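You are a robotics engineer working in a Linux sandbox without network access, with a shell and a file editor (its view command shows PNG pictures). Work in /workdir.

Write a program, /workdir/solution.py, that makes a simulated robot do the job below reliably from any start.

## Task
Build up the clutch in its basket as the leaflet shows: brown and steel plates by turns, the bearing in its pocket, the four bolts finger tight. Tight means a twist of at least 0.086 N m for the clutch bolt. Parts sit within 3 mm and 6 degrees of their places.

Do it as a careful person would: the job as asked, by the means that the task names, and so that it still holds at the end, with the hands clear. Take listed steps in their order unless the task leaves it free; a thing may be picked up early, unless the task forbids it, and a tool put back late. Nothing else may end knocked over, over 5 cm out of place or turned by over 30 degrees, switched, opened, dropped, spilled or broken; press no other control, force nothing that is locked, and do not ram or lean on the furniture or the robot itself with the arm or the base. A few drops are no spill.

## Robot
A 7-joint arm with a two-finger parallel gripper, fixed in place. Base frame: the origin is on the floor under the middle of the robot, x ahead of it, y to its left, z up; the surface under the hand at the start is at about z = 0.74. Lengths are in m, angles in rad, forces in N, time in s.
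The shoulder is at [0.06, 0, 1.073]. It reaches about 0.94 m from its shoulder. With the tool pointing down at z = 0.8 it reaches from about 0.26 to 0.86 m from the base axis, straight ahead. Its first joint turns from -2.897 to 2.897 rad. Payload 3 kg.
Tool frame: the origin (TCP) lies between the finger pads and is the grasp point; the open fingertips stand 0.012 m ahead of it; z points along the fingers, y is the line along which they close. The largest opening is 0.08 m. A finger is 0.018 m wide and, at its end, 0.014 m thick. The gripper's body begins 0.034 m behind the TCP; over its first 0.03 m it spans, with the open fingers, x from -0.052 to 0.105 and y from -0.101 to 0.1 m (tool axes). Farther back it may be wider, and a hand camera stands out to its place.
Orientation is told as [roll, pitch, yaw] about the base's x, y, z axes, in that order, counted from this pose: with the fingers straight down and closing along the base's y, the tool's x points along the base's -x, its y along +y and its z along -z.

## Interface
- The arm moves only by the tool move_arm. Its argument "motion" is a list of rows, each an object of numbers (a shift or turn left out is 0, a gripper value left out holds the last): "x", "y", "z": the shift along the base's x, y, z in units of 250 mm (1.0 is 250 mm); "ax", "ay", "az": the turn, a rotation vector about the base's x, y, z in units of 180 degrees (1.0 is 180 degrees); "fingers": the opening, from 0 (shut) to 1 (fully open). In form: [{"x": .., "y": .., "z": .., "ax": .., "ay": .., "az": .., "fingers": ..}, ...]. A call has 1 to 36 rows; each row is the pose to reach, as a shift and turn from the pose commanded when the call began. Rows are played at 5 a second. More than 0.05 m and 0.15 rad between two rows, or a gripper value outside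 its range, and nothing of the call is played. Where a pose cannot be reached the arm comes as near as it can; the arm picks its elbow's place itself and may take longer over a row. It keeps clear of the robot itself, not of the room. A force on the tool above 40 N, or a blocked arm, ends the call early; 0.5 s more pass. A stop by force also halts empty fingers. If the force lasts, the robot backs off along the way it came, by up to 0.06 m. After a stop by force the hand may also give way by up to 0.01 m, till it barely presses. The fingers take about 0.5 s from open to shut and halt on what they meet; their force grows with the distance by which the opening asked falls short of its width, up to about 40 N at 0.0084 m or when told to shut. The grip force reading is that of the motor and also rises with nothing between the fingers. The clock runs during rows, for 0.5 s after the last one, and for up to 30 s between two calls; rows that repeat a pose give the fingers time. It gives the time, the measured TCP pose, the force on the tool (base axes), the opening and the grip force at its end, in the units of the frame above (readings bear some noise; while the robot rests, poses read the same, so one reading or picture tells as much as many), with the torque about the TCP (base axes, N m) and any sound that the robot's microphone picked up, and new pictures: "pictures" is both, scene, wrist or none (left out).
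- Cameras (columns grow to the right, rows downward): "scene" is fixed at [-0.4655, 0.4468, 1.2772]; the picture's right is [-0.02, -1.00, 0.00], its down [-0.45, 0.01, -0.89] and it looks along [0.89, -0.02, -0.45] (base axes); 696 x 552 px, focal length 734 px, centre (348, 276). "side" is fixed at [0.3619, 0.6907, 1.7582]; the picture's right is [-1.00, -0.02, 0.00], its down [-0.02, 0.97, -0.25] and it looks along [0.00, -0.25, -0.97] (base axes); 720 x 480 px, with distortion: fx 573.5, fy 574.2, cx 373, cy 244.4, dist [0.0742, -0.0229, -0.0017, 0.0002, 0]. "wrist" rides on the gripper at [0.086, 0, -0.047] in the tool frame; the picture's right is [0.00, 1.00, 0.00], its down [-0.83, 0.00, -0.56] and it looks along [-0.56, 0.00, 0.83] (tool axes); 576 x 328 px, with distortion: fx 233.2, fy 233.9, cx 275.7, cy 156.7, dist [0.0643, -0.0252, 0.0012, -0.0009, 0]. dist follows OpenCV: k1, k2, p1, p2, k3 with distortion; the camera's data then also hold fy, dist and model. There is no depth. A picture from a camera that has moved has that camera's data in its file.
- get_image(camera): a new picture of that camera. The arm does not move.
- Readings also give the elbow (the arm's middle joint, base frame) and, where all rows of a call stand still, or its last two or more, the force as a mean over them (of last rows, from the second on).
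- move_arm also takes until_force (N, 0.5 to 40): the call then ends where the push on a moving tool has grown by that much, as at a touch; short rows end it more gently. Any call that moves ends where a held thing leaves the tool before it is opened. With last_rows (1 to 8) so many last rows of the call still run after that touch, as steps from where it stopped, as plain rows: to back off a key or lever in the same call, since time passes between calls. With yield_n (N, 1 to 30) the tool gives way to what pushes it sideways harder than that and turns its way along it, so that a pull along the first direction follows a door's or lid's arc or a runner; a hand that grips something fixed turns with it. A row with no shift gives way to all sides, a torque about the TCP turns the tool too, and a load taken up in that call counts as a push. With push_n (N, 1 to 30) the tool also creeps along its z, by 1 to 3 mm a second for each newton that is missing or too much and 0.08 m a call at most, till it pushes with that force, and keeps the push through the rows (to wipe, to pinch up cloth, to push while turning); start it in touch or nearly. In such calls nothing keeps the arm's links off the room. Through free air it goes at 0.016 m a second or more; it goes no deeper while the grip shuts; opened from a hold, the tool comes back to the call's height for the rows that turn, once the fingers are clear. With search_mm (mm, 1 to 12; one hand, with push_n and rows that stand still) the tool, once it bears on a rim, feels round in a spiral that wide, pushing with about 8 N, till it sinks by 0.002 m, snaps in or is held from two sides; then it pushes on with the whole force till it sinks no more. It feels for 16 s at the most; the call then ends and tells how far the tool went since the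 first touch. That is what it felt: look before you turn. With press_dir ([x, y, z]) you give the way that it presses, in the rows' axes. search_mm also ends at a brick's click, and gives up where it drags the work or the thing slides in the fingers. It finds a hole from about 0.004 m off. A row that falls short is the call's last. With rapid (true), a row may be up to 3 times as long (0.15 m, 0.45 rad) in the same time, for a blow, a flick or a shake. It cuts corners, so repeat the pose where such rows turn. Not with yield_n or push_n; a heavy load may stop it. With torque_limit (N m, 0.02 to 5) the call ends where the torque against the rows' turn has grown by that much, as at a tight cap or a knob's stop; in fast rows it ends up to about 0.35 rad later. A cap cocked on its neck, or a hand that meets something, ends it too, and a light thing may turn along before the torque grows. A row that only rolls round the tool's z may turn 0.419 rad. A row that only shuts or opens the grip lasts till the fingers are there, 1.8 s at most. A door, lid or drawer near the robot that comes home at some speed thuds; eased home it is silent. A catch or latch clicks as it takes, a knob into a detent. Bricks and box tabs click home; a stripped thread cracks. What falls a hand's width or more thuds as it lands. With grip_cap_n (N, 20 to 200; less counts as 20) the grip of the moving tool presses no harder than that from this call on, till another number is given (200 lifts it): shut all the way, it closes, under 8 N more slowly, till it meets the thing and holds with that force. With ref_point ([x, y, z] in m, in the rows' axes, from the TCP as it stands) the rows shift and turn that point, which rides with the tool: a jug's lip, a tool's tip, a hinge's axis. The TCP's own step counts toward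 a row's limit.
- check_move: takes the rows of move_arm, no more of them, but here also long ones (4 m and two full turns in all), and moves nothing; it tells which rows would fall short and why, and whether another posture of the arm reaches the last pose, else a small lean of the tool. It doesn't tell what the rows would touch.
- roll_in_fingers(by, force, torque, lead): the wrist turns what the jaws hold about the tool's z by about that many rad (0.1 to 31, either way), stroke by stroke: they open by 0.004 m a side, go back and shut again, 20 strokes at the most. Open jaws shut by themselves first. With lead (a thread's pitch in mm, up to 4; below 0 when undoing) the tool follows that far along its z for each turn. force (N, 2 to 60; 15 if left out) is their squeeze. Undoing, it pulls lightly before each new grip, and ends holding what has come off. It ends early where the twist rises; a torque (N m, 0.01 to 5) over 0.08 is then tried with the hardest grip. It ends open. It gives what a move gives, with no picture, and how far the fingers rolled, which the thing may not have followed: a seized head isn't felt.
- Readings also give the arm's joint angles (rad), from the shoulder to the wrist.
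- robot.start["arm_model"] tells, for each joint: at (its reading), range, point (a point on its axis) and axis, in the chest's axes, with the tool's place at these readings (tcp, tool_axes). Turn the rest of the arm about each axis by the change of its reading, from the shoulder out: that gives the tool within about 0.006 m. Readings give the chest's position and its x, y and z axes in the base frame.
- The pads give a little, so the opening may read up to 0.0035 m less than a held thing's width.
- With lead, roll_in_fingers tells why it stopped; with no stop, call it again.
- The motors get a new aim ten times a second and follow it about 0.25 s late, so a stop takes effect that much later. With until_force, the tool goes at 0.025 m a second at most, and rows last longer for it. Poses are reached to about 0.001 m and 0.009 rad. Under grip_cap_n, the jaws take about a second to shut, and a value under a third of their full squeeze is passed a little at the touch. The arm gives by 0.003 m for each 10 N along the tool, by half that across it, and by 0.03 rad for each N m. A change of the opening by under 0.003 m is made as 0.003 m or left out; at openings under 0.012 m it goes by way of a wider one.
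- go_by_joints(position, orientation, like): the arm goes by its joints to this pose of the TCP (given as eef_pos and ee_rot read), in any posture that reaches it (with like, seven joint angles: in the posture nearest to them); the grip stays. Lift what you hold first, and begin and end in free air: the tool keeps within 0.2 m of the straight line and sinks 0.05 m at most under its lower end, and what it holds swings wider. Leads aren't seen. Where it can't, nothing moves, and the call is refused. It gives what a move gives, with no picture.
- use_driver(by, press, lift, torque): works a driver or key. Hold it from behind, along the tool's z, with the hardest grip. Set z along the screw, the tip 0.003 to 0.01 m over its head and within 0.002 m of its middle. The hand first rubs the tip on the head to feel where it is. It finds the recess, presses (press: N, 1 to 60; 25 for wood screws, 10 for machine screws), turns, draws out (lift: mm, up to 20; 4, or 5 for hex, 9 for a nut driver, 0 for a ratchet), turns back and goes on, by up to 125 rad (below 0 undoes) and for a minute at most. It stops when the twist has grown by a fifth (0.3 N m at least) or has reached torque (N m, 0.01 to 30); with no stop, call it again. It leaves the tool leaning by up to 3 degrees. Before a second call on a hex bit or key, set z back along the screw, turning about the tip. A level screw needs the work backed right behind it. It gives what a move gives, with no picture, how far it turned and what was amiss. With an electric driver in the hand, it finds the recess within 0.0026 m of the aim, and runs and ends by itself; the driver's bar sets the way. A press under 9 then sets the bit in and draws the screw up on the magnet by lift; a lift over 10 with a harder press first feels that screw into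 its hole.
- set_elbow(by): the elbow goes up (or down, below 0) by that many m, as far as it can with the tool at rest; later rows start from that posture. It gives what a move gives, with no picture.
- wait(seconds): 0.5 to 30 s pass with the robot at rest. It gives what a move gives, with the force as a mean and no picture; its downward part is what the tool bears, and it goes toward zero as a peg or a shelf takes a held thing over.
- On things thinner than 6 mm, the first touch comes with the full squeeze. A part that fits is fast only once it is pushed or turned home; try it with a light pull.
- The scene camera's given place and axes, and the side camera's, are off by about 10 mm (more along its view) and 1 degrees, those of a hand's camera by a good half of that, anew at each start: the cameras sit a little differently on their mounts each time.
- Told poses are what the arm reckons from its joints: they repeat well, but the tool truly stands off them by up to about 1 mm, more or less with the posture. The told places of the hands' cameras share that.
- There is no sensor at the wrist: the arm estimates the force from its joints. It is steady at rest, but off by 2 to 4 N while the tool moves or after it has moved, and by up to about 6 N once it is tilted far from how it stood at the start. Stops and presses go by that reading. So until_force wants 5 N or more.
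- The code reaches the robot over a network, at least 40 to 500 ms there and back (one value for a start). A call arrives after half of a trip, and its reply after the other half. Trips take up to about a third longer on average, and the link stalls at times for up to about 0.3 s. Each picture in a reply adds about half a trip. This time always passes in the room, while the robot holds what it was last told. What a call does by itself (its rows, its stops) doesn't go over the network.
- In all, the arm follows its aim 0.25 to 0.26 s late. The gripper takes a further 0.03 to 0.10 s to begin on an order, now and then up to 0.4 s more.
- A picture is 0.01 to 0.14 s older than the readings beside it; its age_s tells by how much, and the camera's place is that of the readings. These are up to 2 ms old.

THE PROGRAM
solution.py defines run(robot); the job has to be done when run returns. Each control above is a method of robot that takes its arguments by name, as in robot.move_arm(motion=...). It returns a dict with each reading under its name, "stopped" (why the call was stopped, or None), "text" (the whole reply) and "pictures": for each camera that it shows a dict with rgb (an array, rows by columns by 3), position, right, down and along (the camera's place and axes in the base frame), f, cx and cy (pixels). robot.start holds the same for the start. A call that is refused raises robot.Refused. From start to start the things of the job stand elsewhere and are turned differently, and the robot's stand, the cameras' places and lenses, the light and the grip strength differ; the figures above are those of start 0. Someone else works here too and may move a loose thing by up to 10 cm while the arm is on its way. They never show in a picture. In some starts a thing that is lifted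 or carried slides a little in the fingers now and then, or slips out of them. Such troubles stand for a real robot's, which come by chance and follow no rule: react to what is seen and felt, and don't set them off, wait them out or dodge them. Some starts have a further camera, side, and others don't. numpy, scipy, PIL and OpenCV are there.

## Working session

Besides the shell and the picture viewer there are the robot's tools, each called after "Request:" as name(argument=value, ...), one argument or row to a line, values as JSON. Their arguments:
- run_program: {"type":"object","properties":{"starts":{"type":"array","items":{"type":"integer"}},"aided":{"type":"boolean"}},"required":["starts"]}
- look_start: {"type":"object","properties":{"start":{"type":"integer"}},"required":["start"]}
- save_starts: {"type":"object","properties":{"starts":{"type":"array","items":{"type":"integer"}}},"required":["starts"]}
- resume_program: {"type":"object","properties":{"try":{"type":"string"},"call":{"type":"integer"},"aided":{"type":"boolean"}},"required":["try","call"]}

Start 0 reads:
t: 0.0
eef_pos: [0.36, 0.3251, 1.1049]
ee_rot: [0.0, 0.0, 0.002]
ft_force: [0.0, 0.0, 0.0]
ft_torque: [0.0, 0.0, 0.0]
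gripper_width: 0.0801
grasp_force: 0.0
joint angles: [0.82, -0.344, 0.005, 2.349, 0.002, 1.136, 0.822]
elbow: [0.0399, -0.0209, 1.3981]
chest position: [0.0, -0.0, 1.0731]
chest axes: [[1.0, 0.0, 0.0], [0.0, 1.0, 0.0], [0.0, 0.0, 1.0]]
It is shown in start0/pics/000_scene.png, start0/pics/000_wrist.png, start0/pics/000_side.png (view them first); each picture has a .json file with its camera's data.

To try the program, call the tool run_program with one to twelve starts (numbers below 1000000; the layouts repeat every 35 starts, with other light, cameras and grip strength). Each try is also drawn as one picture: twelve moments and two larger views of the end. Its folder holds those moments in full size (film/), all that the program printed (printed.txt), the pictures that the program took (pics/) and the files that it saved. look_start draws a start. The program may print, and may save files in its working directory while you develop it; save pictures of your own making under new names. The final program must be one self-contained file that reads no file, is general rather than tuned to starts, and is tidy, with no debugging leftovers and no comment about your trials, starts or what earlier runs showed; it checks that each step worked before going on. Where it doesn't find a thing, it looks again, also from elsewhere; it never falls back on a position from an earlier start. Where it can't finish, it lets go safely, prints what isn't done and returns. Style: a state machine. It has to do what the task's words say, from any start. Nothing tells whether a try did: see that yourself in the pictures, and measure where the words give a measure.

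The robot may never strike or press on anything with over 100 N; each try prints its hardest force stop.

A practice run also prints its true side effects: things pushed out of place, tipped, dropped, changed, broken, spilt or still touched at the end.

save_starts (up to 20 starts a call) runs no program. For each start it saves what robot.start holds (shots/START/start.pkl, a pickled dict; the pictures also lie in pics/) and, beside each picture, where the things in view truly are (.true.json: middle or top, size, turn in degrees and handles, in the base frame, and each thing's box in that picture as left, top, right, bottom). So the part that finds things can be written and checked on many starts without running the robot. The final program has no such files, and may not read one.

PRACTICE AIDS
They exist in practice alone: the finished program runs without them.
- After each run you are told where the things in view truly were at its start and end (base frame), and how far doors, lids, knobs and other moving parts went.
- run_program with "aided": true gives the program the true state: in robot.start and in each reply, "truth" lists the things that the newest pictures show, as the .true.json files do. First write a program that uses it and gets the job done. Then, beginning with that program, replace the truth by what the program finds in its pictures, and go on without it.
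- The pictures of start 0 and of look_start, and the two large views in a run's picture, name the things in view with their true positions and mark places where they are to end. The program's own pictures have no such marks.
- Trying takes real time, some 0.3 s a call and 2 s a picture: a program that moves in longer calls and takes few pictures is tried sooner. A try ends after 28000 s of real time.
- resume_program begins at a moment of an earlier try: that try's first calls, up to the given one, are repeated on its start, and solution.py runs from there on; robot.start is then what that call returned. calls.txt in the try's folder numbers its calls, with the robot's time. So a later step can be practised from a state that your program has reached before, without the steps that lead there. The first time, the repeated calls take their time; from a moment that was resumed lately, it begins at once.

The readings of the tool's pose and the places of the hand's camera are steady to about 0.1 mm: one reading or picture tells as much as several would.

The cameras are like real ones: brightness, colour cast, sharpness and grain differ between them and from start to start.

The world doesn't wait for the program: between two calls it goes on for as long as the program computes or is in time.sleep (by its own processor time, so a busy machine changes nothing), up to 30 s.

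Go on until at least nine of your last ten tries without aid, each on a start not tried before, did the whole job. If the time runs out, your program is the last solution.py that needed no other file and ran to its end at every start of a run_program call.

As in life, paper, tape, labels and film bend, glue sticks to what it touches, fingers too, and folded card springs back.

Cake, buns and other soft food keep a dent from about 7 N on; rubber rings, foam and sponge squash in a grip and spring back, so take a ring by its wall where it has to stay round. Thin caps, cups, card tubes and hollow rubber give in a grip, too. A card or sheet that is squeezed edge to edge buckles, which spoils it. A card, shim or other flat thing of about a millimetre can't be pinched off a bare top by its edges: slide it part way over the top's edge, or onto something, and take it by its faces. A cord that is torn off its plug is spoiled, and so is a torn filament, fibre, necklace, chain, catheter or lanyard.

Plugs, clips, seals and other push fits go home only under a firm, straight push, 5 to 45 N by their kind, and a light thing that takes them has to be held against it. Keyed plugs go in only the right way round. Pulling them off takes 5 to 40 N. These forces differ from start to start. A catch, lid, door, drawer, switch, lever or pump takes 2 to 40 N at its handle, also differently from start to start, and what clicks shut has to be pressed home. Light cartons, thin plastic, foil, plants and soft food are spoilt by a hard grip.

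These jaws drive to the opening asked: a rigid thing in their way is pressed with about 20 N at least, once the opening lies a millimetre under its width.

```bash
cd /workdir; ls -laR . | head -50; cat start0/pics/*.json; nproc; free -g; python3 -V
```

```text
.:
total 16
drwxr-xr-x  4 agent agent 4096 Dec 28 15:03 .
drwxr-xr-x 22 root  root  4096 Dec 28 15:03 ..
drwxr-xr-x  2 agent agent 4096 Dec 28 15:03 pics
drwxr-xr-x  3 agent agent 4096 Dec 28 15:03 start0

./pics:
total 8
drwxr-xr-x 2 agent agent 4096 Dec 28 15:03 .
drwxr-xr-x 4 agent agent 4096 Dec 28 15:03 ..

./start0:
total 12
drwxr-xr-x 3 agent agent 4096 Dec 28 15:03 .
drwxr-xr-x 4 agent agent 4096 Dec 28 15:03 ..
drwxr-xr-x 2 agent agent 4096 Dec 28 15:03 pics

./start0/pics:
total 1384
drwxr-xr-x 2 agent agent   4096 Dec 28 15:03 .
drwxr-xr-x 3 agent agent   4096 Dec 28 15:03 ..
-rw-r--r-- 1 agent agent    200 Jan  1  1970 000_scene.json
-rw-r--r-- 1 agent agent 577013 Jan  1  1970 000_scene.png
-rw-r--r-- 1 agent agent    276 Jan  1  1970 000_side.json
-rw-r--r-- 1 agent agent 500187 Jan  1  1970 000_side.png
-rw-r--r-- 1 agent agent    272 Jan  1  1970 000_wrist.json
-rw-r--r-- 1 agent agent 313946 Jan  1  1970 000_wrist.png
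{"position": [-0.4655, 0.4468, 1.2772], "right": [-0.0245, -0.9997, 0.0], "down": [-0.4462, 0.0109, -0.8948], "along": [0.8946, -0.0219, -0.4464], "f": 733.9, "cx": 348.0, "cy": 276.0, "age_s": 0.039}{"position": [0.3619, 0.6907, 1.7582], "right": [-0.9998, -0.0185, 0.0], "down": [-0.0179, 0.967, -0.2541], "along": [0.0047, -0.2541, -0.9672], "f": 573.5, "cx": 373.0, "cy": 244.4, "fy": 574.2, "dist": [0.0742, -0.0229, -0.0017, 0.0002, 0], "model": "radial", "age_s": 0.04}{"position": [0.2735, 0.3253, 1.1526], "right": [-0.0009, 1.0, 0.0007], "down": [0.8271, 0.0003, 0.562], "along": [0.562, 0.0012, -0.8271], "f": 233.2, "cx": 275.7, "cy": 156.7, "fy": 233.9, "dist": [0.0643, -0.0252, 0.0012, -0.0009, 0], "model": "radial", "age_s": 0.027}2
               total        used        free      shared  buff/cache   available
Mem:               3           0           3           0           0           3
Swap:              0           0           0
Python 3.13.15
```

View /workdir/start0/pics/000_scene.png

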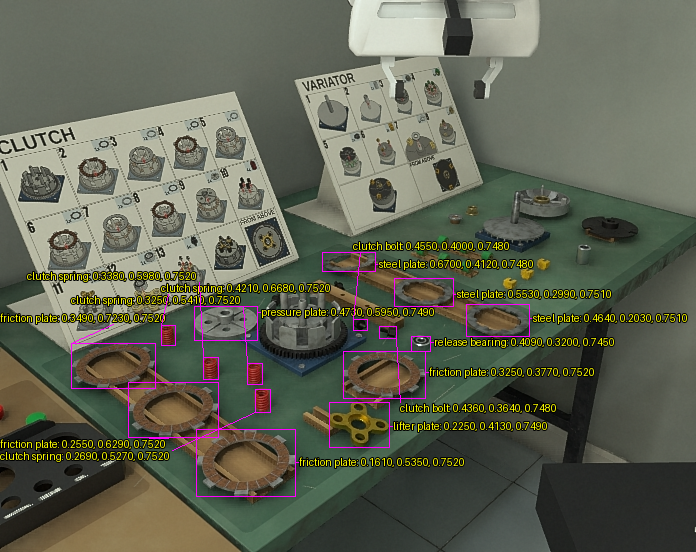

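View /workdir/start0/pics/000_wrist.png

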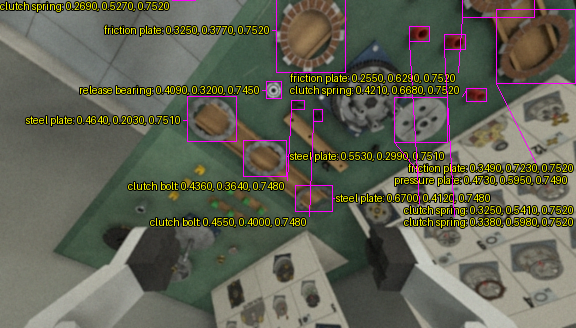

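View /workdir/start0/pics/000_side.png

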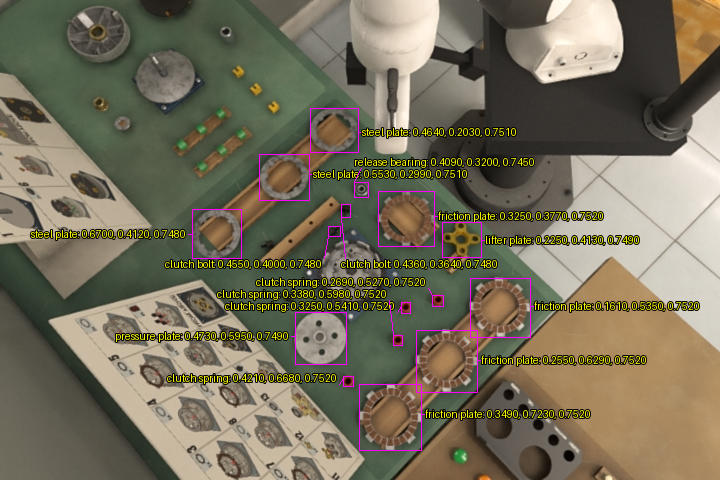

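Request:
save_starts(
  starts=[0,1,2,3,4,5,6,7,8,9,10,11,12,13,14,15,16,17,18,19],
)

```text
shots/0: start.pkl, pics/000_scene.true.json, pics/000_wrist.true.json, pics/000_side.true.json
shots/1: start.pkl, pics/000_scene.true.json, pics/000_wrist.true.json, pics/000_side.true.json
shots/2: start.pkl, pics/000_scene.true.json, pics/000_wrist.true.json, pics/000_side.true.json
shots/3: start.pkl, pics/000_scene.true.json, pics/000_wrist.true.json, pics/000_side.true.json
shots/4: start.pkl, pics/000_scene.true.json, pics/000_wrist.true.json, pics/000_side.true.json
shots/5: start.pkl, pics/000_scene.true.json, pics/000_wrist.true.json, pics/000_side.true.json
shots/6: start.pkl, pics/000_scene.true.json, pics/000_wrist.true.json, pics/000_side.true.json
shots/7: start.pkl, pics/000_scene.true.json, pics/000_wrist.true.json, pics/000_side.true.json
shots/8: start.pkl, pics/000_scene.true.json, pics/000_wrist.true.json, pics/000_side.true.json
shots/9: start.pkl, pics/000_scene.true.json, pics/000_wrist.true.json, pics/000_side.true.json
shots/10: start.pkl, pics/000_scene.true.json, pics/000_wrist.true.json, pics/000_side.true.json
shots/11: start.pkl, pics/000_scene.true.json, pics/000_wrist.true.json, pics/000_side.true.json
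shots/12: start.pkl, pics/000_scene.true.json, pics/000_wrist.true.json, pics/000_side.true.json
shots/13: start.pkl, pics/000_scene.true.json, pics/000_wrist.true.json, pics/000_side.true.json
shots/14: start.pkl, pics/000_scene.true.json, pics/000_wrist.true.json, pics/000_side.true.json
shots/15: start.pkl, pics/000_scene.true.json, pics/000_wrist.true.json, pics/000_side.true.json
shots/16: start.pkl, pics/000_scene.true.json, pics/000_wrist.true.json, pics/000_side.true.json
shots/17: start.pkl, pics/000_scene.true.json, pics/000_wrist.true.json, pics/000_side.true.json
shots/18: start.pkl, pics/000_scene.true.json, pics/000_wrist.true.json, pics/000_side.true.json
shots/19: start.pkl, pics/000_scene.true.json, pics/000_wrist.true.json, pics/000_side.true.json
```

```bash
cd /workdir; ls -R shots/0 shots/1; cat shots/0/pics/000_side.true.json; python3 -c "
import pickle
d=pickle.load(open('shots/0/start.pkl','rb'))
for k,v in d.items():
    if k=='pictures':
        for c,p in v.items(): print(c,{a:(b if a!='rgb' else b.shape) for a,b in p.items()})
    else: print(k,v)
"
```

```text
shots/0:
pics
start.pkl

shots/0/pics:
000_scene.json
000_scene.png
000_scene.true.json
000_side.json
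000_side.png
000_side.true.json
000_wrist.json
000_wrist.png
000_wrist.true.json

shots/1:
pics
start.pkl

shots/1/pics:
000_scene.json
000_scene.png
000_scene.true.json
000_side.json
000_side.png
000_side.true.json
000_wrist.json
000_wrist.png
000_wrist.true.json
{"time_s": 0.0, "things": [{"name": "friction plate", "centre": [0.325, 0.377, 0.752], "size": [0.103, 0.103, 0.003], "yaw": -45.0, "tilt": 0, "foot_top_z": [0.75, 0.753], "box": [378, 191, 434, 246]}, {"name": "steel plate", "centre": [0.464, 0.203, 0.751], "size": [0.09, 0.09, 0.002], "yaw": -41.0, "tilt": 0, "foot_top_z": [0.75, 0.752], "box": [310, 108, 358, 152]}, {"name": "friction plate", "centre": [0.161, 0.535, 0.752], "size": [0.103, 0.103, 0.003], "yaw": -45.0, "tilt": 0, "foot_top_z": [0.75, 0.753], "box": [470, 278, 530, 337]}, {"name": "steel plate", "centre": [0.553, 0.299, 0.751], "size": [0.09, 0.09, 0.002], "yaw": -46.0, "tilt": 0, "foot_top_z": [0.75, 0.752], "box": [259, 154, 309, 200]}, {"name": "friction plate", "centre": [0.255, 0.629, 0.752], "size": [0.103, 0.103, 0.003], "yaw": -45.0, "tilt": 0, "foot_top_z": [0.75, 0.753], "box": [416, 330, 477, 392]}, {"name": "steel plate", "centre": [0.67, 0.412, 0.748], "size": [0.09, 0.09, 0.002], "yaw": -46.0, "tilt": 9, "foot_top_z": [0.74, 0.756], "box": [192, 209, 241, 258]}, {"name": "friction plate", "centre": [0.349, 0.723, 0.752], "size": [0.103, 0.103, 0.003], "yaw": -45.0, "tilt": 0, "foot_top_z": [0.75, 0.753], "box": [359, 384, 421, 450]}, {"name": "pressure plate", "centre": [0.473, 0.595, 0.749], "size": [0.09, 0.09, 0.019], "yaw": -126.0, "tilt": 0, "foot_top_z": [0.74, 0.759], "box": [295, 312, 346, 364]}, {"name": "clutch spring", "centre": [0.325, 0.541, 0.752], "size": [0.017, 0.017, 0.024], "yaw": -136.0, "tilt": 0, "foot_top_z":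 [0.74, 0.764], "box": [401, 302, 410, 313]}, {"name": "clutch spring", "centre": [0.421, 0.668, 0.752], "size": [0.017, 0.017, 0.024], "yaw": -20.0, "tilt": 0, "foot_top_z": [0.74, 0.764], "box": [343, 376, 353, 386]}, {"name": "clutch spring", "centre": [0.338, 0.598, 0.752], "size": [0.017, 0.017, 0.024], "yaw": 101.0, "tilt": 0, "foot_top_z": [0.74, 0.764], "box": [393, 335, 402, 345]}, {"name": "clutch spring", "centre": [0.269, 0.527, 0.752], "size": [0.017, 0.017, 0.024], "yaw": 157.0, "tilt": 0, "foot_top_z": [0.74, 0.764], "box": [432, 295, 443, 306]}, {"name": "lifter plate", "centre": [0.225, 0.413, 0.749], "size": [0.054, 0.054, 0.006], "yaw": -45.0, "tilt": 12, "foot_top_z": [0.739, 0.76], "box": [442, 222, 481, 257]}, {"name": "release bearing", "centre": [0.409, 0.32, 0.745], "size": [0.026, 0.026, 0.01], "yaw": -154.0, "tilt": 0, "foot_top_z": [0.74, 0.75], "box": [354, 182, 368, 197]}, {"name": "clutch bolt", "centre": [0.436, 0.364, 0.748], "size": [0.015, 0.015, 0.023], "yaw": -98.0, "tilt": 100, "foot_top_z": [0.738, 0.757], "box": [341, 204, 350, 217]}, {"name": "clutch bolt", "centre": [0.455, 0.4, 0.748], "size": [0.015, 0.015, 0.023], "yaw": 32.0, "tilt": 100, "foot_top_z": [0.738, 0.757], "box": [328, 226, 340, 236]}]}stopped None
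text t: 0.0
eef_pos: [0.36, 0.3251, 1.1049]
ee_rot: [0.0, 0.0, 0.002]
ft_force: [0.0, 0.0, 0.0]
ft_torque: [0.0, 0.0, 0.0]
gripper_width: 0.0801
grasp_force: 0.0
joint angles: [0.82, -0.344, 0.005, 2.349, 0.002, 1.136, 0.822]
elbow: [0.0399, -0.0209, 1.3981]
chest position: [0.0, -0.0, 1.0731]
chest axes: [[1.0, 0.0, 0.0], [0.0, 1.0, 0.0], [0.0, 0.0, 1.0]]
t 0.0
eef_pos [0.36, 0.3251, 1.1049]
ee_rot [0.0, 0.0, 0.002]
ft_force [0.0, 0.0, 0.0]
ft_torque [0.0, 0.0, 0.0]
gripper_width 0.0801
grasp_force 0.0
joint angles [0.82, -0.344, 0.005, 2.349, 0.002, 1.136, 0.822]
elbow [0.0399, -0.0209, 1.3981]
chest position [0.0, -0.0, 1.0731]
chest axes [[1.0, 0.0, 0.0], [0.0, 1.0, 0.0], [0.0, 0.0, 1.0]]
scene {'position': array([-0.4655,  0.4468,  1.2772]), 'right': array([-0.0245, -0.9997,  0.    ]), 'down': array([-0.4462,  0.0109, -0.8948]), 'along': array([ 0.8946, -0.0219, -0.4464]), 'f': 733.9, 'cx': 348.0, 'cy': 276.0, 'age_s': 0.039, 'rgb': (552, 696, 3)}
wrist {'position': array([0.2735, 0.3253, 1.1526]), 'right': array([-9.e-04,  1.e+00,  7.e-04]), 'down': array([8.271e-01, 3.000e-04, 5.620e-01]), 'along': array([ 0.562 ,  0.0012, -0.8271]), 'f': 233.2, 'cx': 275.7, 'cy': 156.7, 'fy': 233.9, 'dist': array([ 0.0643, -0.0252,  0.0012, -0.0009,  0.    ]), 'model': 'radial', 'age_s': 0.027, 'rgb': (328, 576, 3)}
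side {'position': array([0.3619, 0.6907, 1.7582]), 'right': array([-0.9998, -0.0185,  0.    ]), 'down': array([-0.0179,  0.967 , -0.2541]), 'along': array([ 0.0047, -0.2541, -0.9672]), 'f': 573.5, 'cx': 373.0, 'cy': 244.4, 'fy': 574.2, 'dist': array([ 0.0742, -0.0229, -0.0017,  0.0002,  0.    ]), 'model': 'radial', 'age_s': 0.04, 'rgb': (480, 720, 3)}
arm_model {'at': [0.82013, -0.34348, 0.00506, 2.34852, 0.00262, 1.13621, 0.8224], 'range': [[-2.86234, 2.86234], [-1.72788, 1.72788], [-2.86234, 2.86234], [0.10472, 3.03687], [-2.86234, 2.86234], [-0.57596, 3.12414], [-3.64774, 2.07694]], 'point': [[0.06, 0.0, 0.0], [0.06, 0.0, 0.0], [-0.0126, -0.0778, 0.2975], [0.0401, -0.0207, 0.3253], [0.3002, 0.2605, 0.2386], [0.3002, 0.2605, 0.2386], [0.36, 0.3251, 0.1317]], 'axis': [[0.0, 0.0, 1.0], [-0.7312, 0.6822, 0.0], [-0.2298, -0.2463, 0.9416], [-0.7344, 0.6787, -0.0017], [0.6163, 0.6658, -0.4207], [-0.7336, 0.6795, 0.0007], [-0.0001, 0.0008, -1.0]], 'slides': [False, False, False, False, False, False, False], 'tcp': [0.36, 0.3252, 0.0317], 'tool_axes': [[-1.0, -0.0012, 0.0001], [-0.0012, 1.0, 0.0008], [-0.0001, 0.0008, -1.0]]}
```

Request:
save_starts(
  starts=[20,21,22,23,24,25,26,27,28,29,30,31,32,33,34],
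)

```text
shots/20: start.pkl, pics/000_scene.true.json, pics/000_wrist.true.json, pics/000_side.true.json
shots/21: start.pkl, pics/000_scene.true.json, pics/000_wrist.true.json, pics/000_side.true.json
shots/22: start.pkl, pics/000_scene.true.json, pics/000_wrist.true.json, pics/000_side.true.json
shots/23: start.pkl, pics/000_scene.true.json, pics/000_wrist.true.json, pics/000_side.true.json
shots/24: start.pkl, pics/000_scene.true.json, pics/000_wrist.true.json, pics/000_side.true.json
shots/25: start.pkl, pics/000_scene.true.json, pics/000_wrist.true.json, pics/000_side.true.json
shots/26: start.pkl, pics/000_scene.true.json, pics/000_wrist.true.json, pics/000_side.true.json
shots/27: start.pkl, pics/000_scene.true.json, pics/000_wrist.true.json, pics/000_side.true.json
shots/28: start.pkl, pics/000_scene.true.json, pics/000_wrist.true.json, pics/000_side.true.json
shots/29: start.pkl, pics/000_scene.true.json, pics/000_wrist.true.json, pics/000_side.true.json
shots/30: start.pkl, pics/000_scene.true.json, pics/000_wrist.true.json, pics/000_side.true.json
shots/31: start.pkl, pics/000_scene.true.json, pics/000_wrist.true.json, pics/000_side.true.json
shots/32: start.pkl, pics/000_scene.true.json, pics/000_wrist.true.json, pics/000_side.true.json
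shots/33: start.pkl, pics/000_scene.true.json, pics/000_wrist.true.json, pics/000_side.true.json
shots/34: start.pkl, pics/000_scene.true.json, pics/000_wrist.true.json, pics/000_side.true.json
```

```bash
cd /workdir; mkdir -p dev v; cat > dev/common.py <<'E'
import pickle, json, glob, os, numpy as np, cv2
def start(s): return pickle.load(open(f'/workdir/shots/{s}/start.pkl','rb'))
def truth(s):
    out=[]
    for f in glob.glob(f'/workdir/shots/{s}/pics/*.true.json'):
        for t in json.load(open(f))['things']:
            if not any(o['name']==t['name'] and o['centre']==t['centre'] for o in out): out.append(t)
    return out
def save(n,im): cv2.imwrite('/workdir/v/'+n+'.png', im[...,::-1] if im.ndim==3 else im)
def up(im,k): return cv2.resize(im,None,fx=k,fy=k,interpolation=cv2.INTER_CUBIC)
def grid(ims,n):
    h=max(i.shape[0] for i in ims); w=max(i.shape[1] for i in ims)
    out=np.zeros((h*((len(ims)+n-1)//n),w*n,3),np.uint8)
    for k,i in enumerate(ims):
        if i.ndim==2: i=np.dstack([i]*3)
        out[k//n*h:k//n*h+i.shape[0],k%n*w:k%n*w+i.shape[1]]=i
    return out
E
cd dev; python3 -c "
from common import *
from collections import Counter
for s in range(35):
    d=start(s); t=truth(s)
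    print(s,d['eef_pos'],d['ee_rot'],list(d['pictures']),d['pictures']['wrist']['rgb'].shape,d['pictures']['wrist']['f'],d['pictures']['scene']['position'],dict(Counter(x['name'][:9] for x in t)))
d=start(0)
save('a',up(d['pictures']['scene']['rgb'][80:350,0:310],4))
save('b',up(d['pictures']['scene']['rgb'][230:520,60:560],3))
"
```

```text
0 [0.36, 0.3251, 1.1049] [0.0, 0.0, 0.002] ['scene', 'wrist', 'side'] (328, 576, 3) 233.2 [-0.4655  0.4468  1.2772] {'friction ': 4, 'steel pla': 3, 'pressure ': 1, 'clutch sp': 4, 'lifter pl': 1, 'release b': 1, 'clutch bo': 2}
1 [0.4024, 0.2708, 1.0883] [0.0, 0.0, 0.0] ['scene', 'wrist', 'side'] (328, 576, 3) 233.2 [ 0.4647 -0.3357  1.1509] {'friction ': 4, 'steel pla': 3, 'pressure ': 1, 'clutch sp': 4, 'lifter pl': 1, 'release b': 1, 'clutch bo': 2}
2 [0.2479, 0.3987, 1.0752] [-0.002, 0.0, 0.0] ['scene', 'wrist', 'side'] (328, 576, 3) 233.2 [ 0.5155 -0.3744  1.279 ] {'friction ': 4, 'steel pla': 3, 'pressure ': 1, 'clutch sp': 4, 'lifter pl': 1, 'release b': 1, 'clutch bo': 2}
3 [0.3258, 0.4552, 1.068] [0.0, 0.0, 0.0] ['scene', 'wrist', 'side'] (328, 576, 3) 233.2 [ 0.3149 -0.4129  1.2278] {'friction ': 4, 'steel pla': 3, 'pressure ': 1, 'clutch sp': 4, 'lifter pl': 1, 'release b': 1, 'clutch bo': 2}
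4 [0.4457, 0.1867, 1.0581] [0.0, 0.0, 0.0] ['scene', 'wrist', 'side'] (328, 576, 3) 233.2 [ 0.4322 -0.4013  1.1076] {'friction ': 4, 'steel pla': 3, 'pressure ': 1, 'clutch sp': 4, 'lifter pl': 1, 'release b': 1, 'clutch bo': 2}
5 [0.0372, 0.4156, 1.0625] [0.0, 0.0, 0.0] ['scene', 'wrist', 'side'] (328, 576, 3) 233.2 [-0.8469  0.4637  1.2091] {'friction ': 4, 'steel pla': 3, 'pressure ': 1, 'clutch sp': 4, 'lifter pl': 1, 'release b': 1, 'clutch bo': 2}
6 [0.2825, 0.483, 1.112] [0.0, 0.0, 0.0] ['scene', 'wrist', 'side'] (328, 576, 3) 233.2 [ 0.6029 -0.4692  1.2206] {'friction ': 4, 'steel pla': 3, 'pressure ': 1, 'clutch sp': 4, 'lifter pl': 1, 'release b': 1, 'clutch bo': 2}
7 [0.3879, 0.0777, 1.0532] [0.0, 0.0, 0.0] ['scene', 'wrist', 'side'] (328, 576, 3) 233.2 [ 0.6623 -0.3356  1.2625] {'friction ': 4, 'steel pla': 3, 'pressure ': 1, 'clutch sp': 4, 'lifter pl': 1, 'release b': 1, 'clutch bo': 2}
8 [0.3508, -0.1708, 1.0391] [0.001, 0.003, -0.003] ['scene', 'wrist', 'side'] (328, 576, 3) 233.2 [0.0131 0.6012 1.291 ] {'friction ': 4, 'steel pla': 3, 'pressure ': 1, 'clutch sp': 4, 'lifter pl': 1, 'release b': 1, 'clutch bo': 2}
9 [0.3797, 0.139, 1.0795] [0.0, 0.0, 0.0] ['scene', 'wrist', 'side'] (328, 576, 3) 233.2 [ 0.5714 -0.3376  1.1889] {'friction ': 4, 'steel pla': 3, 'pressure ': 1, 'clutch sp': 4, 'lifter pl': 1, 'release b': 1, 'clutch bo': 2}
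10 [0.3002, 0.3738, 1.013] [0.0, 0.0, 0.0] ['scene', 'wrist', 'side'] (328, 576, 3) 233.2 [-0.4156  0.9058  1.1276] {'friction ': 4, 'steel pla': 3, 'pressure ': 1, 'clutch sp': 4, 'lifter pl': 1, 'release b': 1, 'clutch bo': 2}
11 [0.4459, 0.2704, 1.1023] [0.0, 0.0, 0.0] ['scene', 'wrist', 'side'] (328, 576, 3) 233.2 [ 0.8207 -0.3019  1.2673] {'friction ': 4, 'steel pla': 3, 'pressure ': 1, 'clutch sp': 4, 'lifter pl': 1, 'release b': 1, 'clutch bo': 2}
12 [0.218, 0.3083, 1.0167] [0.002, 0.0, 0.0] ['scene', 'wrist', 'side'] (328, 576, 3) 233.2 [ 0.4626 -0.3864  1.1772] {'friction ': 4, 'steel pla': 3, 'pressure ': 1, 'clutch sp': 4, 'lifter pl': 1, 'release b': 1, 'clutch bo': 2}
13 [0.1785, 0.5173, 1.0443] [0.0, 0.0, 0.0] ['scene', 'wrist', 'side'] (328, 576, 3) 233.2 [-0.3984  0.6068  1.2369] {'friction ': 4, 'steel pla': 3, 'pressure ': 1, 'clutch sp': 4, 'lifter pl': 1, 'release b': 1, 'clutch bo': 2}
14 [-0.0023, 0.4205, 1.0231] [0.0, 0.002, 0.0] ['scene', 'wrist', 'side'] (328, 576, 3) 233.2 [ 0.3599 -0.4268  1.2342] {'friction ': 4, 'steel pla': 3, 'pressure ': 1, 'clutch sp': 4, 'lifter pl': 1, 'release b': 1, 'clutch bo': 2}
15 [0.4493, 0.1012, 1.0202] [0.0, 0.0, 0.0] ['scene', 'wrist', 'side'] (328, 576, 3) 233.2 [-0.3842  0.3963  1.2487] {'friction ': 4, 'steel pla': 3, 'pressure ': 1, 'clutch sp': 4, 'lifter pl': 1, 'release b': 1, 'clutch bo': 2}
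16 [0.1566, 0.3806, 1.0637] [0.002, 0.0, -0.002] ['scene', 'wrist', 'side'] (328, 576, 3) 233.2 [ 0.4786 -0.3246  1.202 ] {'friction ': 4, 'steel pla': 3, 'pressure ': 1, 'clutch sp': 4, 'lifter pl': 1, 'release b': 1, 'clutch bo': 2}
17 [0.3554, 0.3305, 1.0328] [0.0, 0.0, 0.0] ['scene', 'wrist', 'side'] (328, 576, 3) 233.2 [ 0.4354 -0.4141  1.1327] {'friction ': 4, 'steel pla': 3, 'pressure ': 1, 'clutch sp': 4, 'lifter pl': 1, 'release b': 1, 'clutch bo': 2}
18 [0.1524, 0.5057, 1.0965] [-0.001, -0.002, -0.003] ['scene', 'wrist', 'side'] (328, 576, 3) 233.2 [ 0.6342 -0.3157  1.2478] {'friction ': 4, 'steel pla': 3, 'pressure ': 1, 'clutch sp': 4, 'lifter pl': 1, 'release b': 1, 'clutch bo': 2}
19 [0.4948, 0.0138, 1.0722] [0.0, 0.0, 0.0] ['scene', 'wrist', 'side'] (328, 576, 3) 233.2 [ 0.1203 -0.5488  1.231 ] {'friction ': 4, 'steel pla': 3, 'pressure ': 1, 'clutch sp': 4, 'lifter pl': 1, 'release b': 1, 'clutch bo': 2}
20 [0.3765, 0.3063, 1.0654] [0.002, -0.002, 0.0] ['scene', 'wrist', 'side'] (328, 576, 3) 233.2 [-0.5063  0.8155  1.1955] {'friction ': 4, 'steel pla': 3, 'pressure ': 1, 'clutch sp': 4, 'lifter pl': 1, 'release b': 1, 'clutch bo': 2}
21 [0.4063, 0.2647, 1.036] [0.0, 0.002, 0.0] ['scene', 'wrist', 'side'] (328, 576, 3) 233.2 [ 0.8787 -0.4043  1.257 ] {'friction ': 4, 'steel pla': 3, 'pressure ': 1, 'clutch sp': 4, 'lifter pl': 1, 'release b': 1, 'clutch bo': 2}
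22 [0.028, 0.4149, 1.0619] [0.0, 0.0, 0.002] ['scene', 'wrist', 'side'] (328, 576, 3) 233.2 [ 0.4996 -0.3324  1.2541] {'friction ': 4, 'steel pla': 3, 'pressure ': 1, 'clutch sp': 4, 'lifter pl': 1, 'release b': 1, 'clutch bo': 2}
23 [0.0208, 0.5358, 1.0309] [0.0, 0.0, 0.0] ['scene', 'wrist', 'side'] (328, 576, 3) 233.2 [ 0.4945 -0.4594  1.2866] {'friction ': 4, 'steel pla': 3, 'pressure ': 1, 'clutch sp': 4, 'lifter pl': 1, 'release b': 1, 'clutch bo': 2}
24 [0.5071, 0.0514, 1.069] [0.0, 0.0, 0.0] ['scene', 'wrist', 'side'] (328, 576, 3) 233.2 [ 0.509  -0.3983  1.1134] {'friction ': 4, 'steel pla': 3, 'pressure ': 1, 'clutch sp': 4, 'lifter pl': 1, 'release b': 1, 'clutch bo': 2}
25 [0.4049, 0.0115, 1.0623] [0.0, 0.002, -0.002] ['scene', 'wrist', 'side'] (328, 576, 3) 233.2 [-0.3454  0.5356  1.1439] {'friction ': 4, 'steel pla': 3, 'pressure ': 1, 'clutch sp': 4, 'lifter pl': 1, 'release b': 1, 'clutch bo': 2}
26 [0.0643, 0.3796, 1.0377] [0.002, 0.002, -0.002] ['scene', 'wrist', 'side'] (328, 576, 3) 233.2 [ 0.5636 -0.2687  1.2038] {'friction ': 4, 'steel pla': 3, 'pressure ': 1, 'clutch sp': 4, 'lifter pl': 1, 'release b': 1, 'clutch bo': 2}
27 [0.3305, 0.3552, 1.1131] [0.0, 0.002, 0.0] ['scene', 'wrist', 'side'] (328, 576, 3) 233.2 [ 0.3695 -0.4064  1.0729] {'friction ': 4, 'steel pla': 3, 'pressure ': 1, 'clutch sp': 4, 'lifter pl': 1, 'release b': 1, 'clutch bo': 2}
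28 [0.4493, 0.0976, 1.0673] [0.0, 0.002, 0.0] ['scene', 'wrist', 'side'] (328, 576, 3) 233.2 [ 0.3954 -0.4158  1.1583] {'friction ': 4, 'steel pla': 3, 'pressure ': 1, 'clutch sp': 4, 'lifter pl': 1, 'release b': 1, 'clutch bo': 2}
29 [0.3978, 0.2778, 1.0338] [0.0, 0.0, 0.0] ['scene', 'wrist', 'side'] (328, 576, 3) 233.2 [ 0.6374 -0.3803  1.0938] {'friction ': 4, 'steel pla': 3, 'pressure ': 1, 'clutch sp': 4, 'lifter pl': 1, 'release b': 1, 'clutch bo': 2}
30 [0.457, -0.15, 1.0189] [-0.002, 0.004, 0.0] ['scene', 'wrist', 'side'] (328, 576, 3) 233.2 [0.0798 0.6997 1.1318] {'friction ': 4, 'steel pla': 3, 'pressure ': 1, 'clutch sp': 4, 'lifter pl': 1, 'release b': 1, 'clutch bo': 2}
31 [0.3759, 0.2757, 1.0707] [0.0, 0.0, 0.0] ['scene', 'wrist', 'side'] (328, 576, 3) 233.2 [-0.4385  0.6371  1.2887] {'friction ': 4, 'steel pla': 3, 'pressure ': 1, 'clutch sp': 4, 'lifter pl': 1, 'release b': 1, 'clutch bo': 2}
32 [0.2059, 0.4033, 1.1174] [0.0, 0.0, 0.0] ['scene', 'wrist', 'side'] (328, 576, 3) 233.2 [ 0.565  -0.3795  1.2471] {'friction ': 4, 'steel pla': 3, 'pressure ': 1, 'clutch sp': 4, 'lifter pl': 1, 'release b': 1, 'clutch bo': 2}
33 [0.3969, 0.1821, 1.0711] [0.0, 0.0, 0.0] ['scene', 'wrist', 'side'] (328, 576, 3) 233.2 [-0.4013  0.9266  1.2066] {'friction ': 4, 'steel pla': 3, 'pressure ': 1, 'clutch sp': 4, 'lifter pl': 1, 'release b': 1, 'clutch bo': 2}
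34 [0.3581, 0.4301, 1.072] [-0.002, 0.0, 0.0] ['scene', 'wrist', 'side'] (328, 576, 3) 233.2 [ 0.2003 -0.3996  1.242 ] {'friction ': 4, 'steel pla': 3, 'pressure ': 1, 'clutch sp': 4, 'lifter pl': 1, 'release b': 1, 'clutch bo': 2}
```

View /workdir/v/a.png

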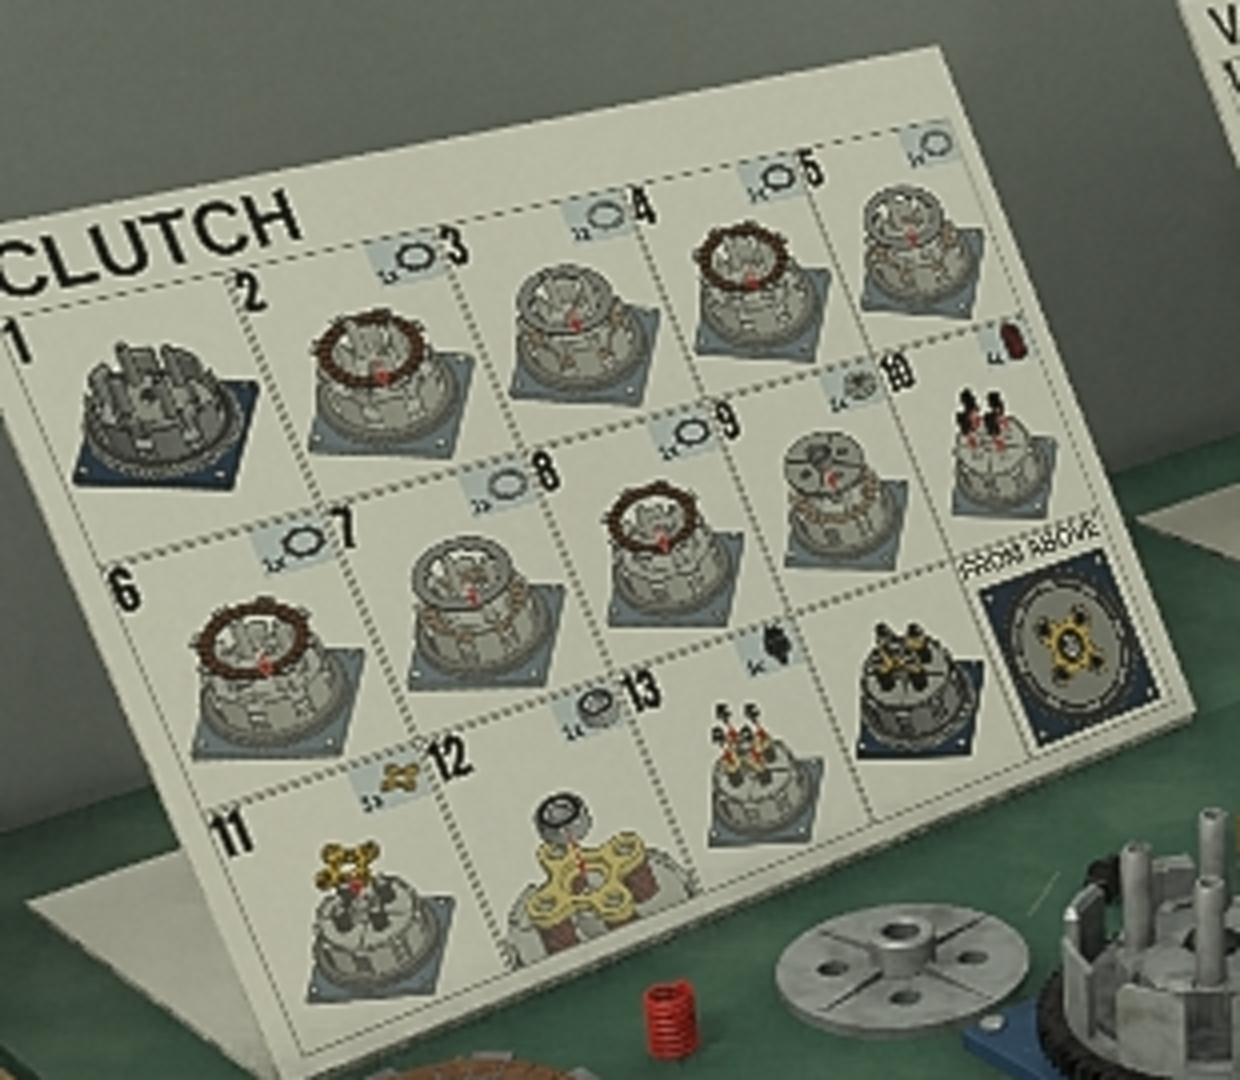

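View /workdir/v/b.png

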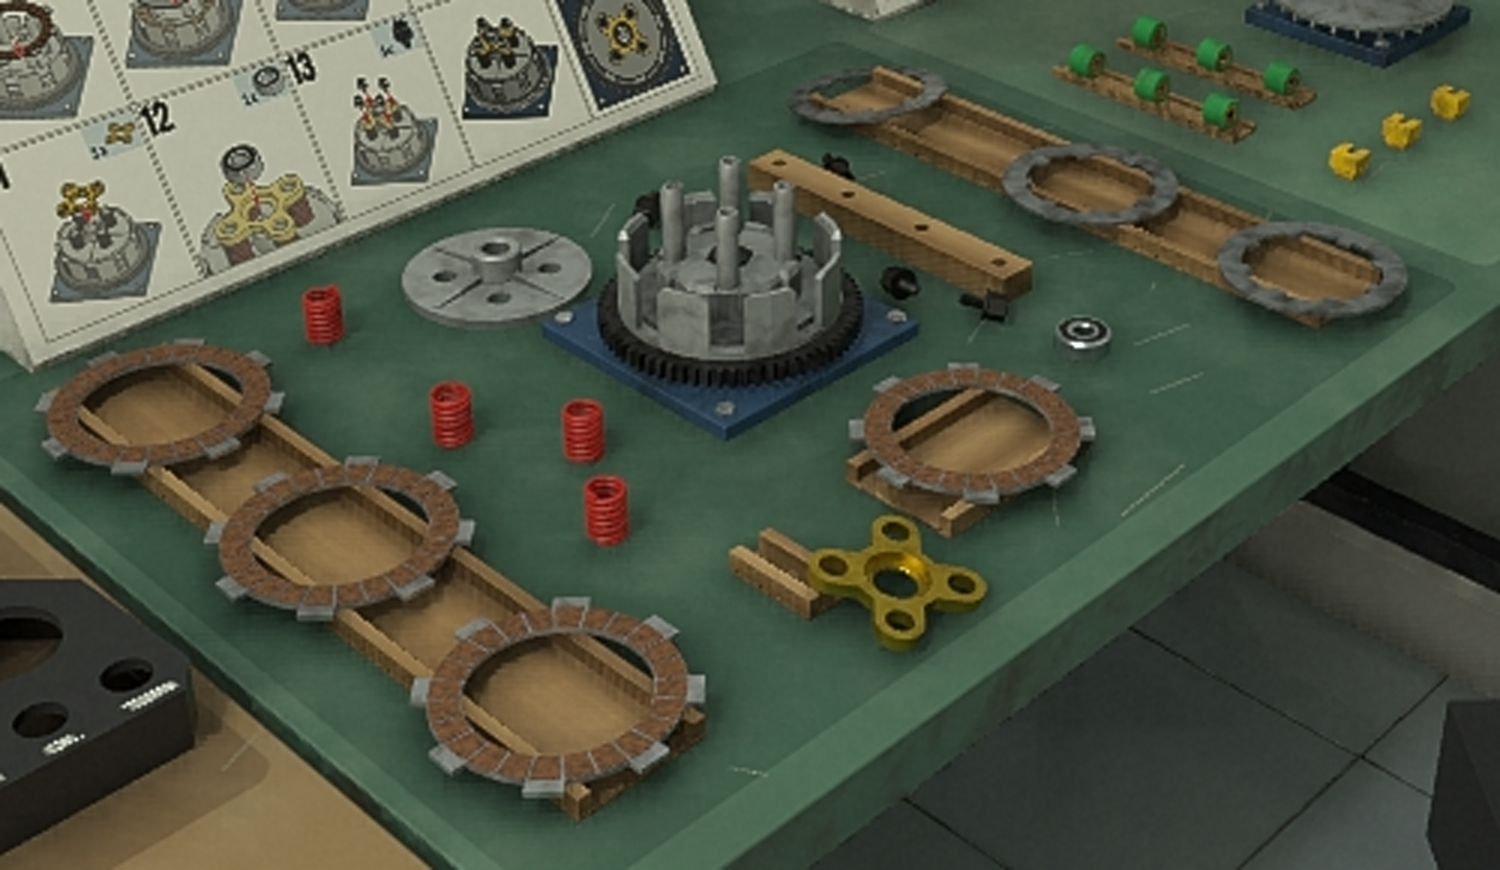

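```bash
cd /workdir/dev; python3 -c "
from common import *
for s in range(35):
    d=start(s); t=truth(s)
    print('==',s)
    print('  '+'; '.join(f\"{x['name'].split()[0][:4] if 'clutch' not in x['name'] else x['name'].split()[1]} {x['centre'][0]:.3f},{x['centre'][1]:.3f},{x['centre'][2]:.3f} y{x['yaw']:.0f}\"+(f\" T{x['tilt']}\" if x['tilt'] else '') for x in sorted(t,key=lambda x:x['name']) if s<6 or x['tilt'] or 'bolt' in x['name']))
print(set((x['name'],tuple(x['size'])) for s in range(35) for x in truth(s)))
def proj(p,X):
    R=np.array([p['right'],p['down'],p['along']]); c=R@(np.array(X)-p['position']); return p['f']*c[0]/c[2]+p['cx'],p['f']*c[1]/c[2]+p['cy']
for g in range(3):
    ims=[]
    for s in range(g*12,min(35,g*12+12)):
        im=cv2.resize(start(s)['pictures']['side']['rgb'],(540,360),interpolation=cv2.INTER_AREA); cv2.putText(im,str(s),(5,25),0,0.8,(255,255,0),2); ims.append(im)
    save('g%d'%g,grid(ims,3))
"
```

```text
== 0
  bolt 0.436,0.364,0.748 y-98 T100; bolt 0.455,0.400,0.748 y32 T100; spring 0.325,0.541,0.752 y-136; spring 0.421,0.668,0.752 y-20; spring 0.338,0.598,0.752 y101; spring 0.269,0.527,0.752 y157; fric 0.325,0.377,0.752 y-45; fric 0.161,0.535,0.752 y-45; fric 0.255,0.629,0.752 y-45; fric 0.349,0.723,0.752 y-45; lift 0.225,0.413,0.749 y-45 T12; pres 0.473,0.595,0.749 y-126; rele 0.409,0.320,0.745 y-154; stee 0.464,0.203,0.751 y-41; stee 0.553,0.299,0.751 y-46; stee 0.670,0.412,0.748 y-46 T9
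== 1
  bolt 0.523,0.478,0.748 y69 T100; bolt 0.569,0.460,0.755 y-45; spring 0.352,0.553,0.752 y73; spring 0.403,0.353,0.752 y30; spring 0.695,0.613,0.752 y-117; spring 0.384,0.634,0.752 y130; fric 0.378,0.456,0.752 y-49; fric 0.231,0.606,0.752 y-45; fric 0.325,0.700,0.752 y-45; fric 0.419,0.794,0.752 y-45; lift 0.300,0.521,0.753 y-40; pres 0.585,0.693,0.749 y-35; rele 0.489,0.384,0.745 y176; stee 0.556,0.293,0.751 y-46; stee 0.624,0.404,0.751 y-45; stee 0.725,0.459,0.751 y-49
== 2
  bolt 0.395,0.350,0.748 y23 T100; bolt 0.463,0.354,0.755 y-45; spring 0.551,0.480,0.752 y177; spring 0.361,0.207,0.752 y-20; spring 0.427,0.702,0.752 y-125; spring 0.275,0.526,0.752 y66; fric 0.281,0.342,0.752 y-45; fric 0.112,0.489,0.752 y-45; fric 0.208,0.579,0.752 y-42; fric 0.313,0.688,0.752 y-45; lift 0.212,0.433,0.753 y-36; pres 0.451,0.588,0.749 y-47; rele 0.371,0.292,0.745 y87; stee 0.461,0.164,0.751 y-44; stee 0.514,0.264,0.751 y-46; stee 0.647,0.375,0.749 y-49 T11
== 3
  bolt 0.326,0.355,0.748 y-10 T100; bolt 0.374,0.375,0.748 y-9 T100; spring 0.382,0.685,0.752 y-71; spring 0.290,0.556,0.752 y-142; spring 0.352,0.625,0.752 y41; spring 0.520,0.464,0.752 y-7; fric 0.216,0.340,0.752 y-42; fric 0.054,0.500,0.752 y-45; fric 0.156,0.601,0.752 y-45; fric 0.243,0.688,0.752 y-45; lift 0.185,0.469,0.743 y-45; pres 0.432,0.551,0.749 y-122; rele 0.292,0.260,0.745 y-86; stee 0.374,0.188,0.751 y-49; stee 0.466,0.275,0.751 y-46; stee 0.573,0.379,0.750 y-57 T11
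== 4
  bolt 0.369,0.394,0.748 y0 T100; bolt 0.413,0.338,0.748 y-76 T100; spring 0.431,0.575,0.752 y155; spring 0.138,0.376,0.752 y95; spring 0.273,0.542,0.752 y146; spring 0.465,0.547,0.752 y-93; fric 0.257,0.370,0.752 y-40; fric 0.090,0.535,0.752 y-45; fric 0.191,0.630,0.752 y-45; fric 0.278,0.723,0.752 y-45; lift 0.153,0.447,0.753 y-51; pres 0.368,0.647,0.749 y-38; rele 0.353,0.294,0.745 y134; stee 0.396,0.216,0.751 y-47; stee 0.494,0.305,0.751 y-45; stee 0.581,0.437,0.747 y-40 T8
== 5
  bolt 0.461,0.311,0.748 y78 T100; bolt 0.440,0.362,0.748 y59 T100; spring 0.390,0.563,0.752 y91; spring 0.421,0.650,0.752 y134; spring 0.350,0.605,0.752 y-168; spring 0.229,0.477,0.752 y-9; fric 0.278,0.346,0.752 y-47; fric 0.124,0.496,0.752 y-48; fric 0.219,0.594,0.752 y-45; fric 0.313,0.688,0.752 y-45; lift 0.189,0.403,0.753 y-42 T18; pres 0.499,0.546,0.749 y-41; rele 0.346,0.289,0.745 y22; stee 0.404,0.221,0.747 y-45 T8; stee 0.540,0.286,0.751 y-45; stee 0.642,0.346,0.751 y-45
== 6
  bolt 0.428,0.206,0.748 y22 T100; bolt 0.515,0.297,0.748 y-121 T100; lift 0.297,0.382,0.749 y-35 T12; stee 0.478,0.130,0.749 y-21 T11; stee 0.681,0.320,0.747 y-48 T8
== 7
  bolt 0.403,0.339,0.748 y-3 T100; bolt 0.507,0.350,0.748 y88 T100; fric 0.295,0.588,0.748 y-40 T8; stee 0.692,0.388,0.747 y-50 T8
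== 8
  bolt 0.585,-0.115,0.748 y85 T100; bolt 0.684,-0.153,0.748 y53 T100; stee 0.852,-0.226,0.748 y-76 T9
== 9
  bolt 0.428,0.390,0.755 y-45; bolt 0.485,0.408,0.748 y169 T100; fric 0.268,0.618,0.747 y-46 T7; fric 0.372,0.790,0.747 y-51 T7; lift 0.183,0.471,0.752 y-39 T18
== 10
  bolt 0.390,0.451,0.748 y43 T100; bolt 0.458,0.453,0.748 y178 T100; fric 0.334,0.803,0.751 y-46 T11; lift 0.181,0.531,0.750 y-41 T15; stee 0.643,0.497,0.748 y-45 T9
== 11
  bolt 0.581,0.305,0.748 y133 T100; bolt 0.603,0.418,0.748 y-92 T95; lift 0.344,0.427,0.749 y-47 T12; stee 0.625,0.187,0.747 y-42 T8; stee 0.741,0.298,0.751 y-45 T13
== 12
  bolt 0.570,0.316,0.748 y-39 T100; bolt 0.669,0.383,0.748 y-120 T100; stee 0.798,0.485,0.746 y-43 T7
== 13
  bolt 0.438,0.395,0.748 y-61 T100; bolt 0.544,0.472,0.748 y-105 T100; fric 0.334,0.633,0.748 y-44 T8; lift 0.255,0.492,0.752 y-48 T20; stee 0.704,0.471,0.748 y-50 T9
== 14
  bolt 0.473,0.325,0.748 y-114 T100; bolt 0.517,0.377,0.748 y-53 T100; stee 0.720,0.355,0.747 y-45 T8
== 15
  bolt 0.495,0.353,0.748 y-124 T100; bolt 0.568,0.432,0.748 y27 T100; lift 0.280,0.513,0.751 y-49 T14; stee 0.713,0.463,0.749 y-44 T10
== 16
  bolt 0.503,0.440,0.748 y174 T100; bolt 0.572,0.524,0.748 y-179 T100; lift 0.292,0.510,0.753 y-48 T1
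== 17
  bolt 0.360,0.384,0.748 y55 T100; bolt 0.409,0.418,0.748 y96 T100; lift 0.150,0.445,0.752 y-57 T17; stee 0.373,0.215,0.747 y-38 T8; stee 0.615,0.418,0.749 y-44 T10
== 18
  bolt 0.395,0.416,0.750 y-141 T113; bolt 0.516,0.362,0.748 y-160 T100; fric 0.324,0.342,0.749 y-45 T9; lift 0.267,0.478,0.749 y-48 T13
== 19
  bolt 0.551,0.035,0.748 y-14 T100; bolt 0.692,0.065,0.748 y174 T100; stee 0.844,-0.102,0.747 y-104 T8
== 20
  bolt 0.320,0.369,0.748 y-42 T100; bolt 0.392,0.425,0.755 y-45; fric 0.189,0.412,0.750 y-45 T9; fric 0.199,0.629,0.748 y-49 T7; stee 0.391,0.207,0.748 y-45 T9; stee 0.591,0.436,0.747 y-47 T8
== 21
  bolt 0.555,0.188,0.748 y97 T100; bolt 0.652,0.211,0.748 y-135 T100; stee 0.663,0.081,0.747 y-43 T8; stee 0.854,0.306,0.749 y-44 T11
== 22
  bolt 0.324,0.396,0.748 y163 T100; bolt 0.358,0.451,0.748 y101 T100; fric 0.042,0.551,0.751 y-45 T11; stee 0.569,0.453,0.750 y-41 T11
== 23
  bolt 0.417,0.265,0.748 y108 T100; bolt 0.449,0.346,0.749 y-36 T111; fric 0.398,0.615,0.748 y-48 T7; lift 0.207,0.352,0.749 y-40 T12; stee 0.686,0.371,0.748 y-26 T9
== 24
  bolt 0.534,0.354,0.755 y-45; bolt 0.520,0.417,0.749 y-18 T110; lift 0.329,0.483,0.750 y-34 T15; stee 0.578,0.194,0.749 y-29 T11; stee 0.665,0.294,0.751 y-45 T13
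== 25
  bolt 0.542,0.254,0.748 y-77 T100; bolt 0.589,0.367,0.748 y57 T100; stee 0.800,0.364,0.747 y-43 T8
== 26
  bolt 0.331,0.406,0.748 y62 T100; bolt 0.383,0.384,0.748 y-28 T100; fric 0.326,0.754,0.747 y-43 T7
== 27
  bolt 0.386,0.483,0.748 y149 T100; bolt 0.467,0.489,0.748 y-130 T101; fric 0.397,0.807,0.748 y-39 T8; stee 0.449,0.295,0.747 y-40 T8; stee 0.689,0.497,0.748 y-51 T9
== 28
  bolt 0.591,0.315,0.748 y96 T100; bolt 0.640,0.390,0.755 y-45; stee 0.787,0.422,0.747 y-50 T8
== 29
  bolt 0.575,0.336,0.748 y-26 T100; bolt 0.615,0.380,0.748 y-146 T100; fric 0.445,0.411,0.750 y-45 T10
== 30
  bolt 0.613,-0.034,0.748 y142 T100; bolt 0.678,-0.077,0.755 y-90; lift 0.505,0.153,0.750 y-84 T15; stee 0.520,-0.136,0.748 y-92 T9
== 31
  bolt 0.385,0.425,0.748 y-134 T100; bolt 0.478,0.400,0.748 y-82 T100; lift 0.173,0.469,0.750 y-53 T14; stee 0.459,0.217,0.749 y-30 T10; stee 0.657,0.478,0.748 y-37 T9
== 32
  bolt 0.407,0.346,0.748 y-141 T100; bolt 0.497,0.418,0.748 y-167 T100; fric 0.299,0.595,0.748 y-42 T8; fric 0.376,0.725,0.749 y-46 T9; stee 0.681,0.389,0.747 y-48 T8
== 33
  bolt 0.317,0.375,0.748 y58 T100; bolt 0.356,0.442,0.748 y-39 T100; lift 0.150,0.502,0.752 y-54 T17; stee 0.579,0.458,0.749 y-49 T10
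== 34
  bolt 0.534,0.264,0.748 y-55 T100; bolt 0.577,0.268,0.748 y-17 T100; stee 0.720,0.147,0.747 y-89 T8
{('clutch bolt', (0.015, 0.015, 0.023)), ('clutch spring', (0.017, 0.017, 0.024)), ('friction plate', (0.103, 0.103, 0.003)), ('pressure plate', (0.09, 0.09, 0.019)), ('release bearing', (0.026, 0.026, 0.01)), ('steel plate', (0.09, 0.09, 0.002)), ('lifter plate', (0.054, 0.054, 0.006))}
```

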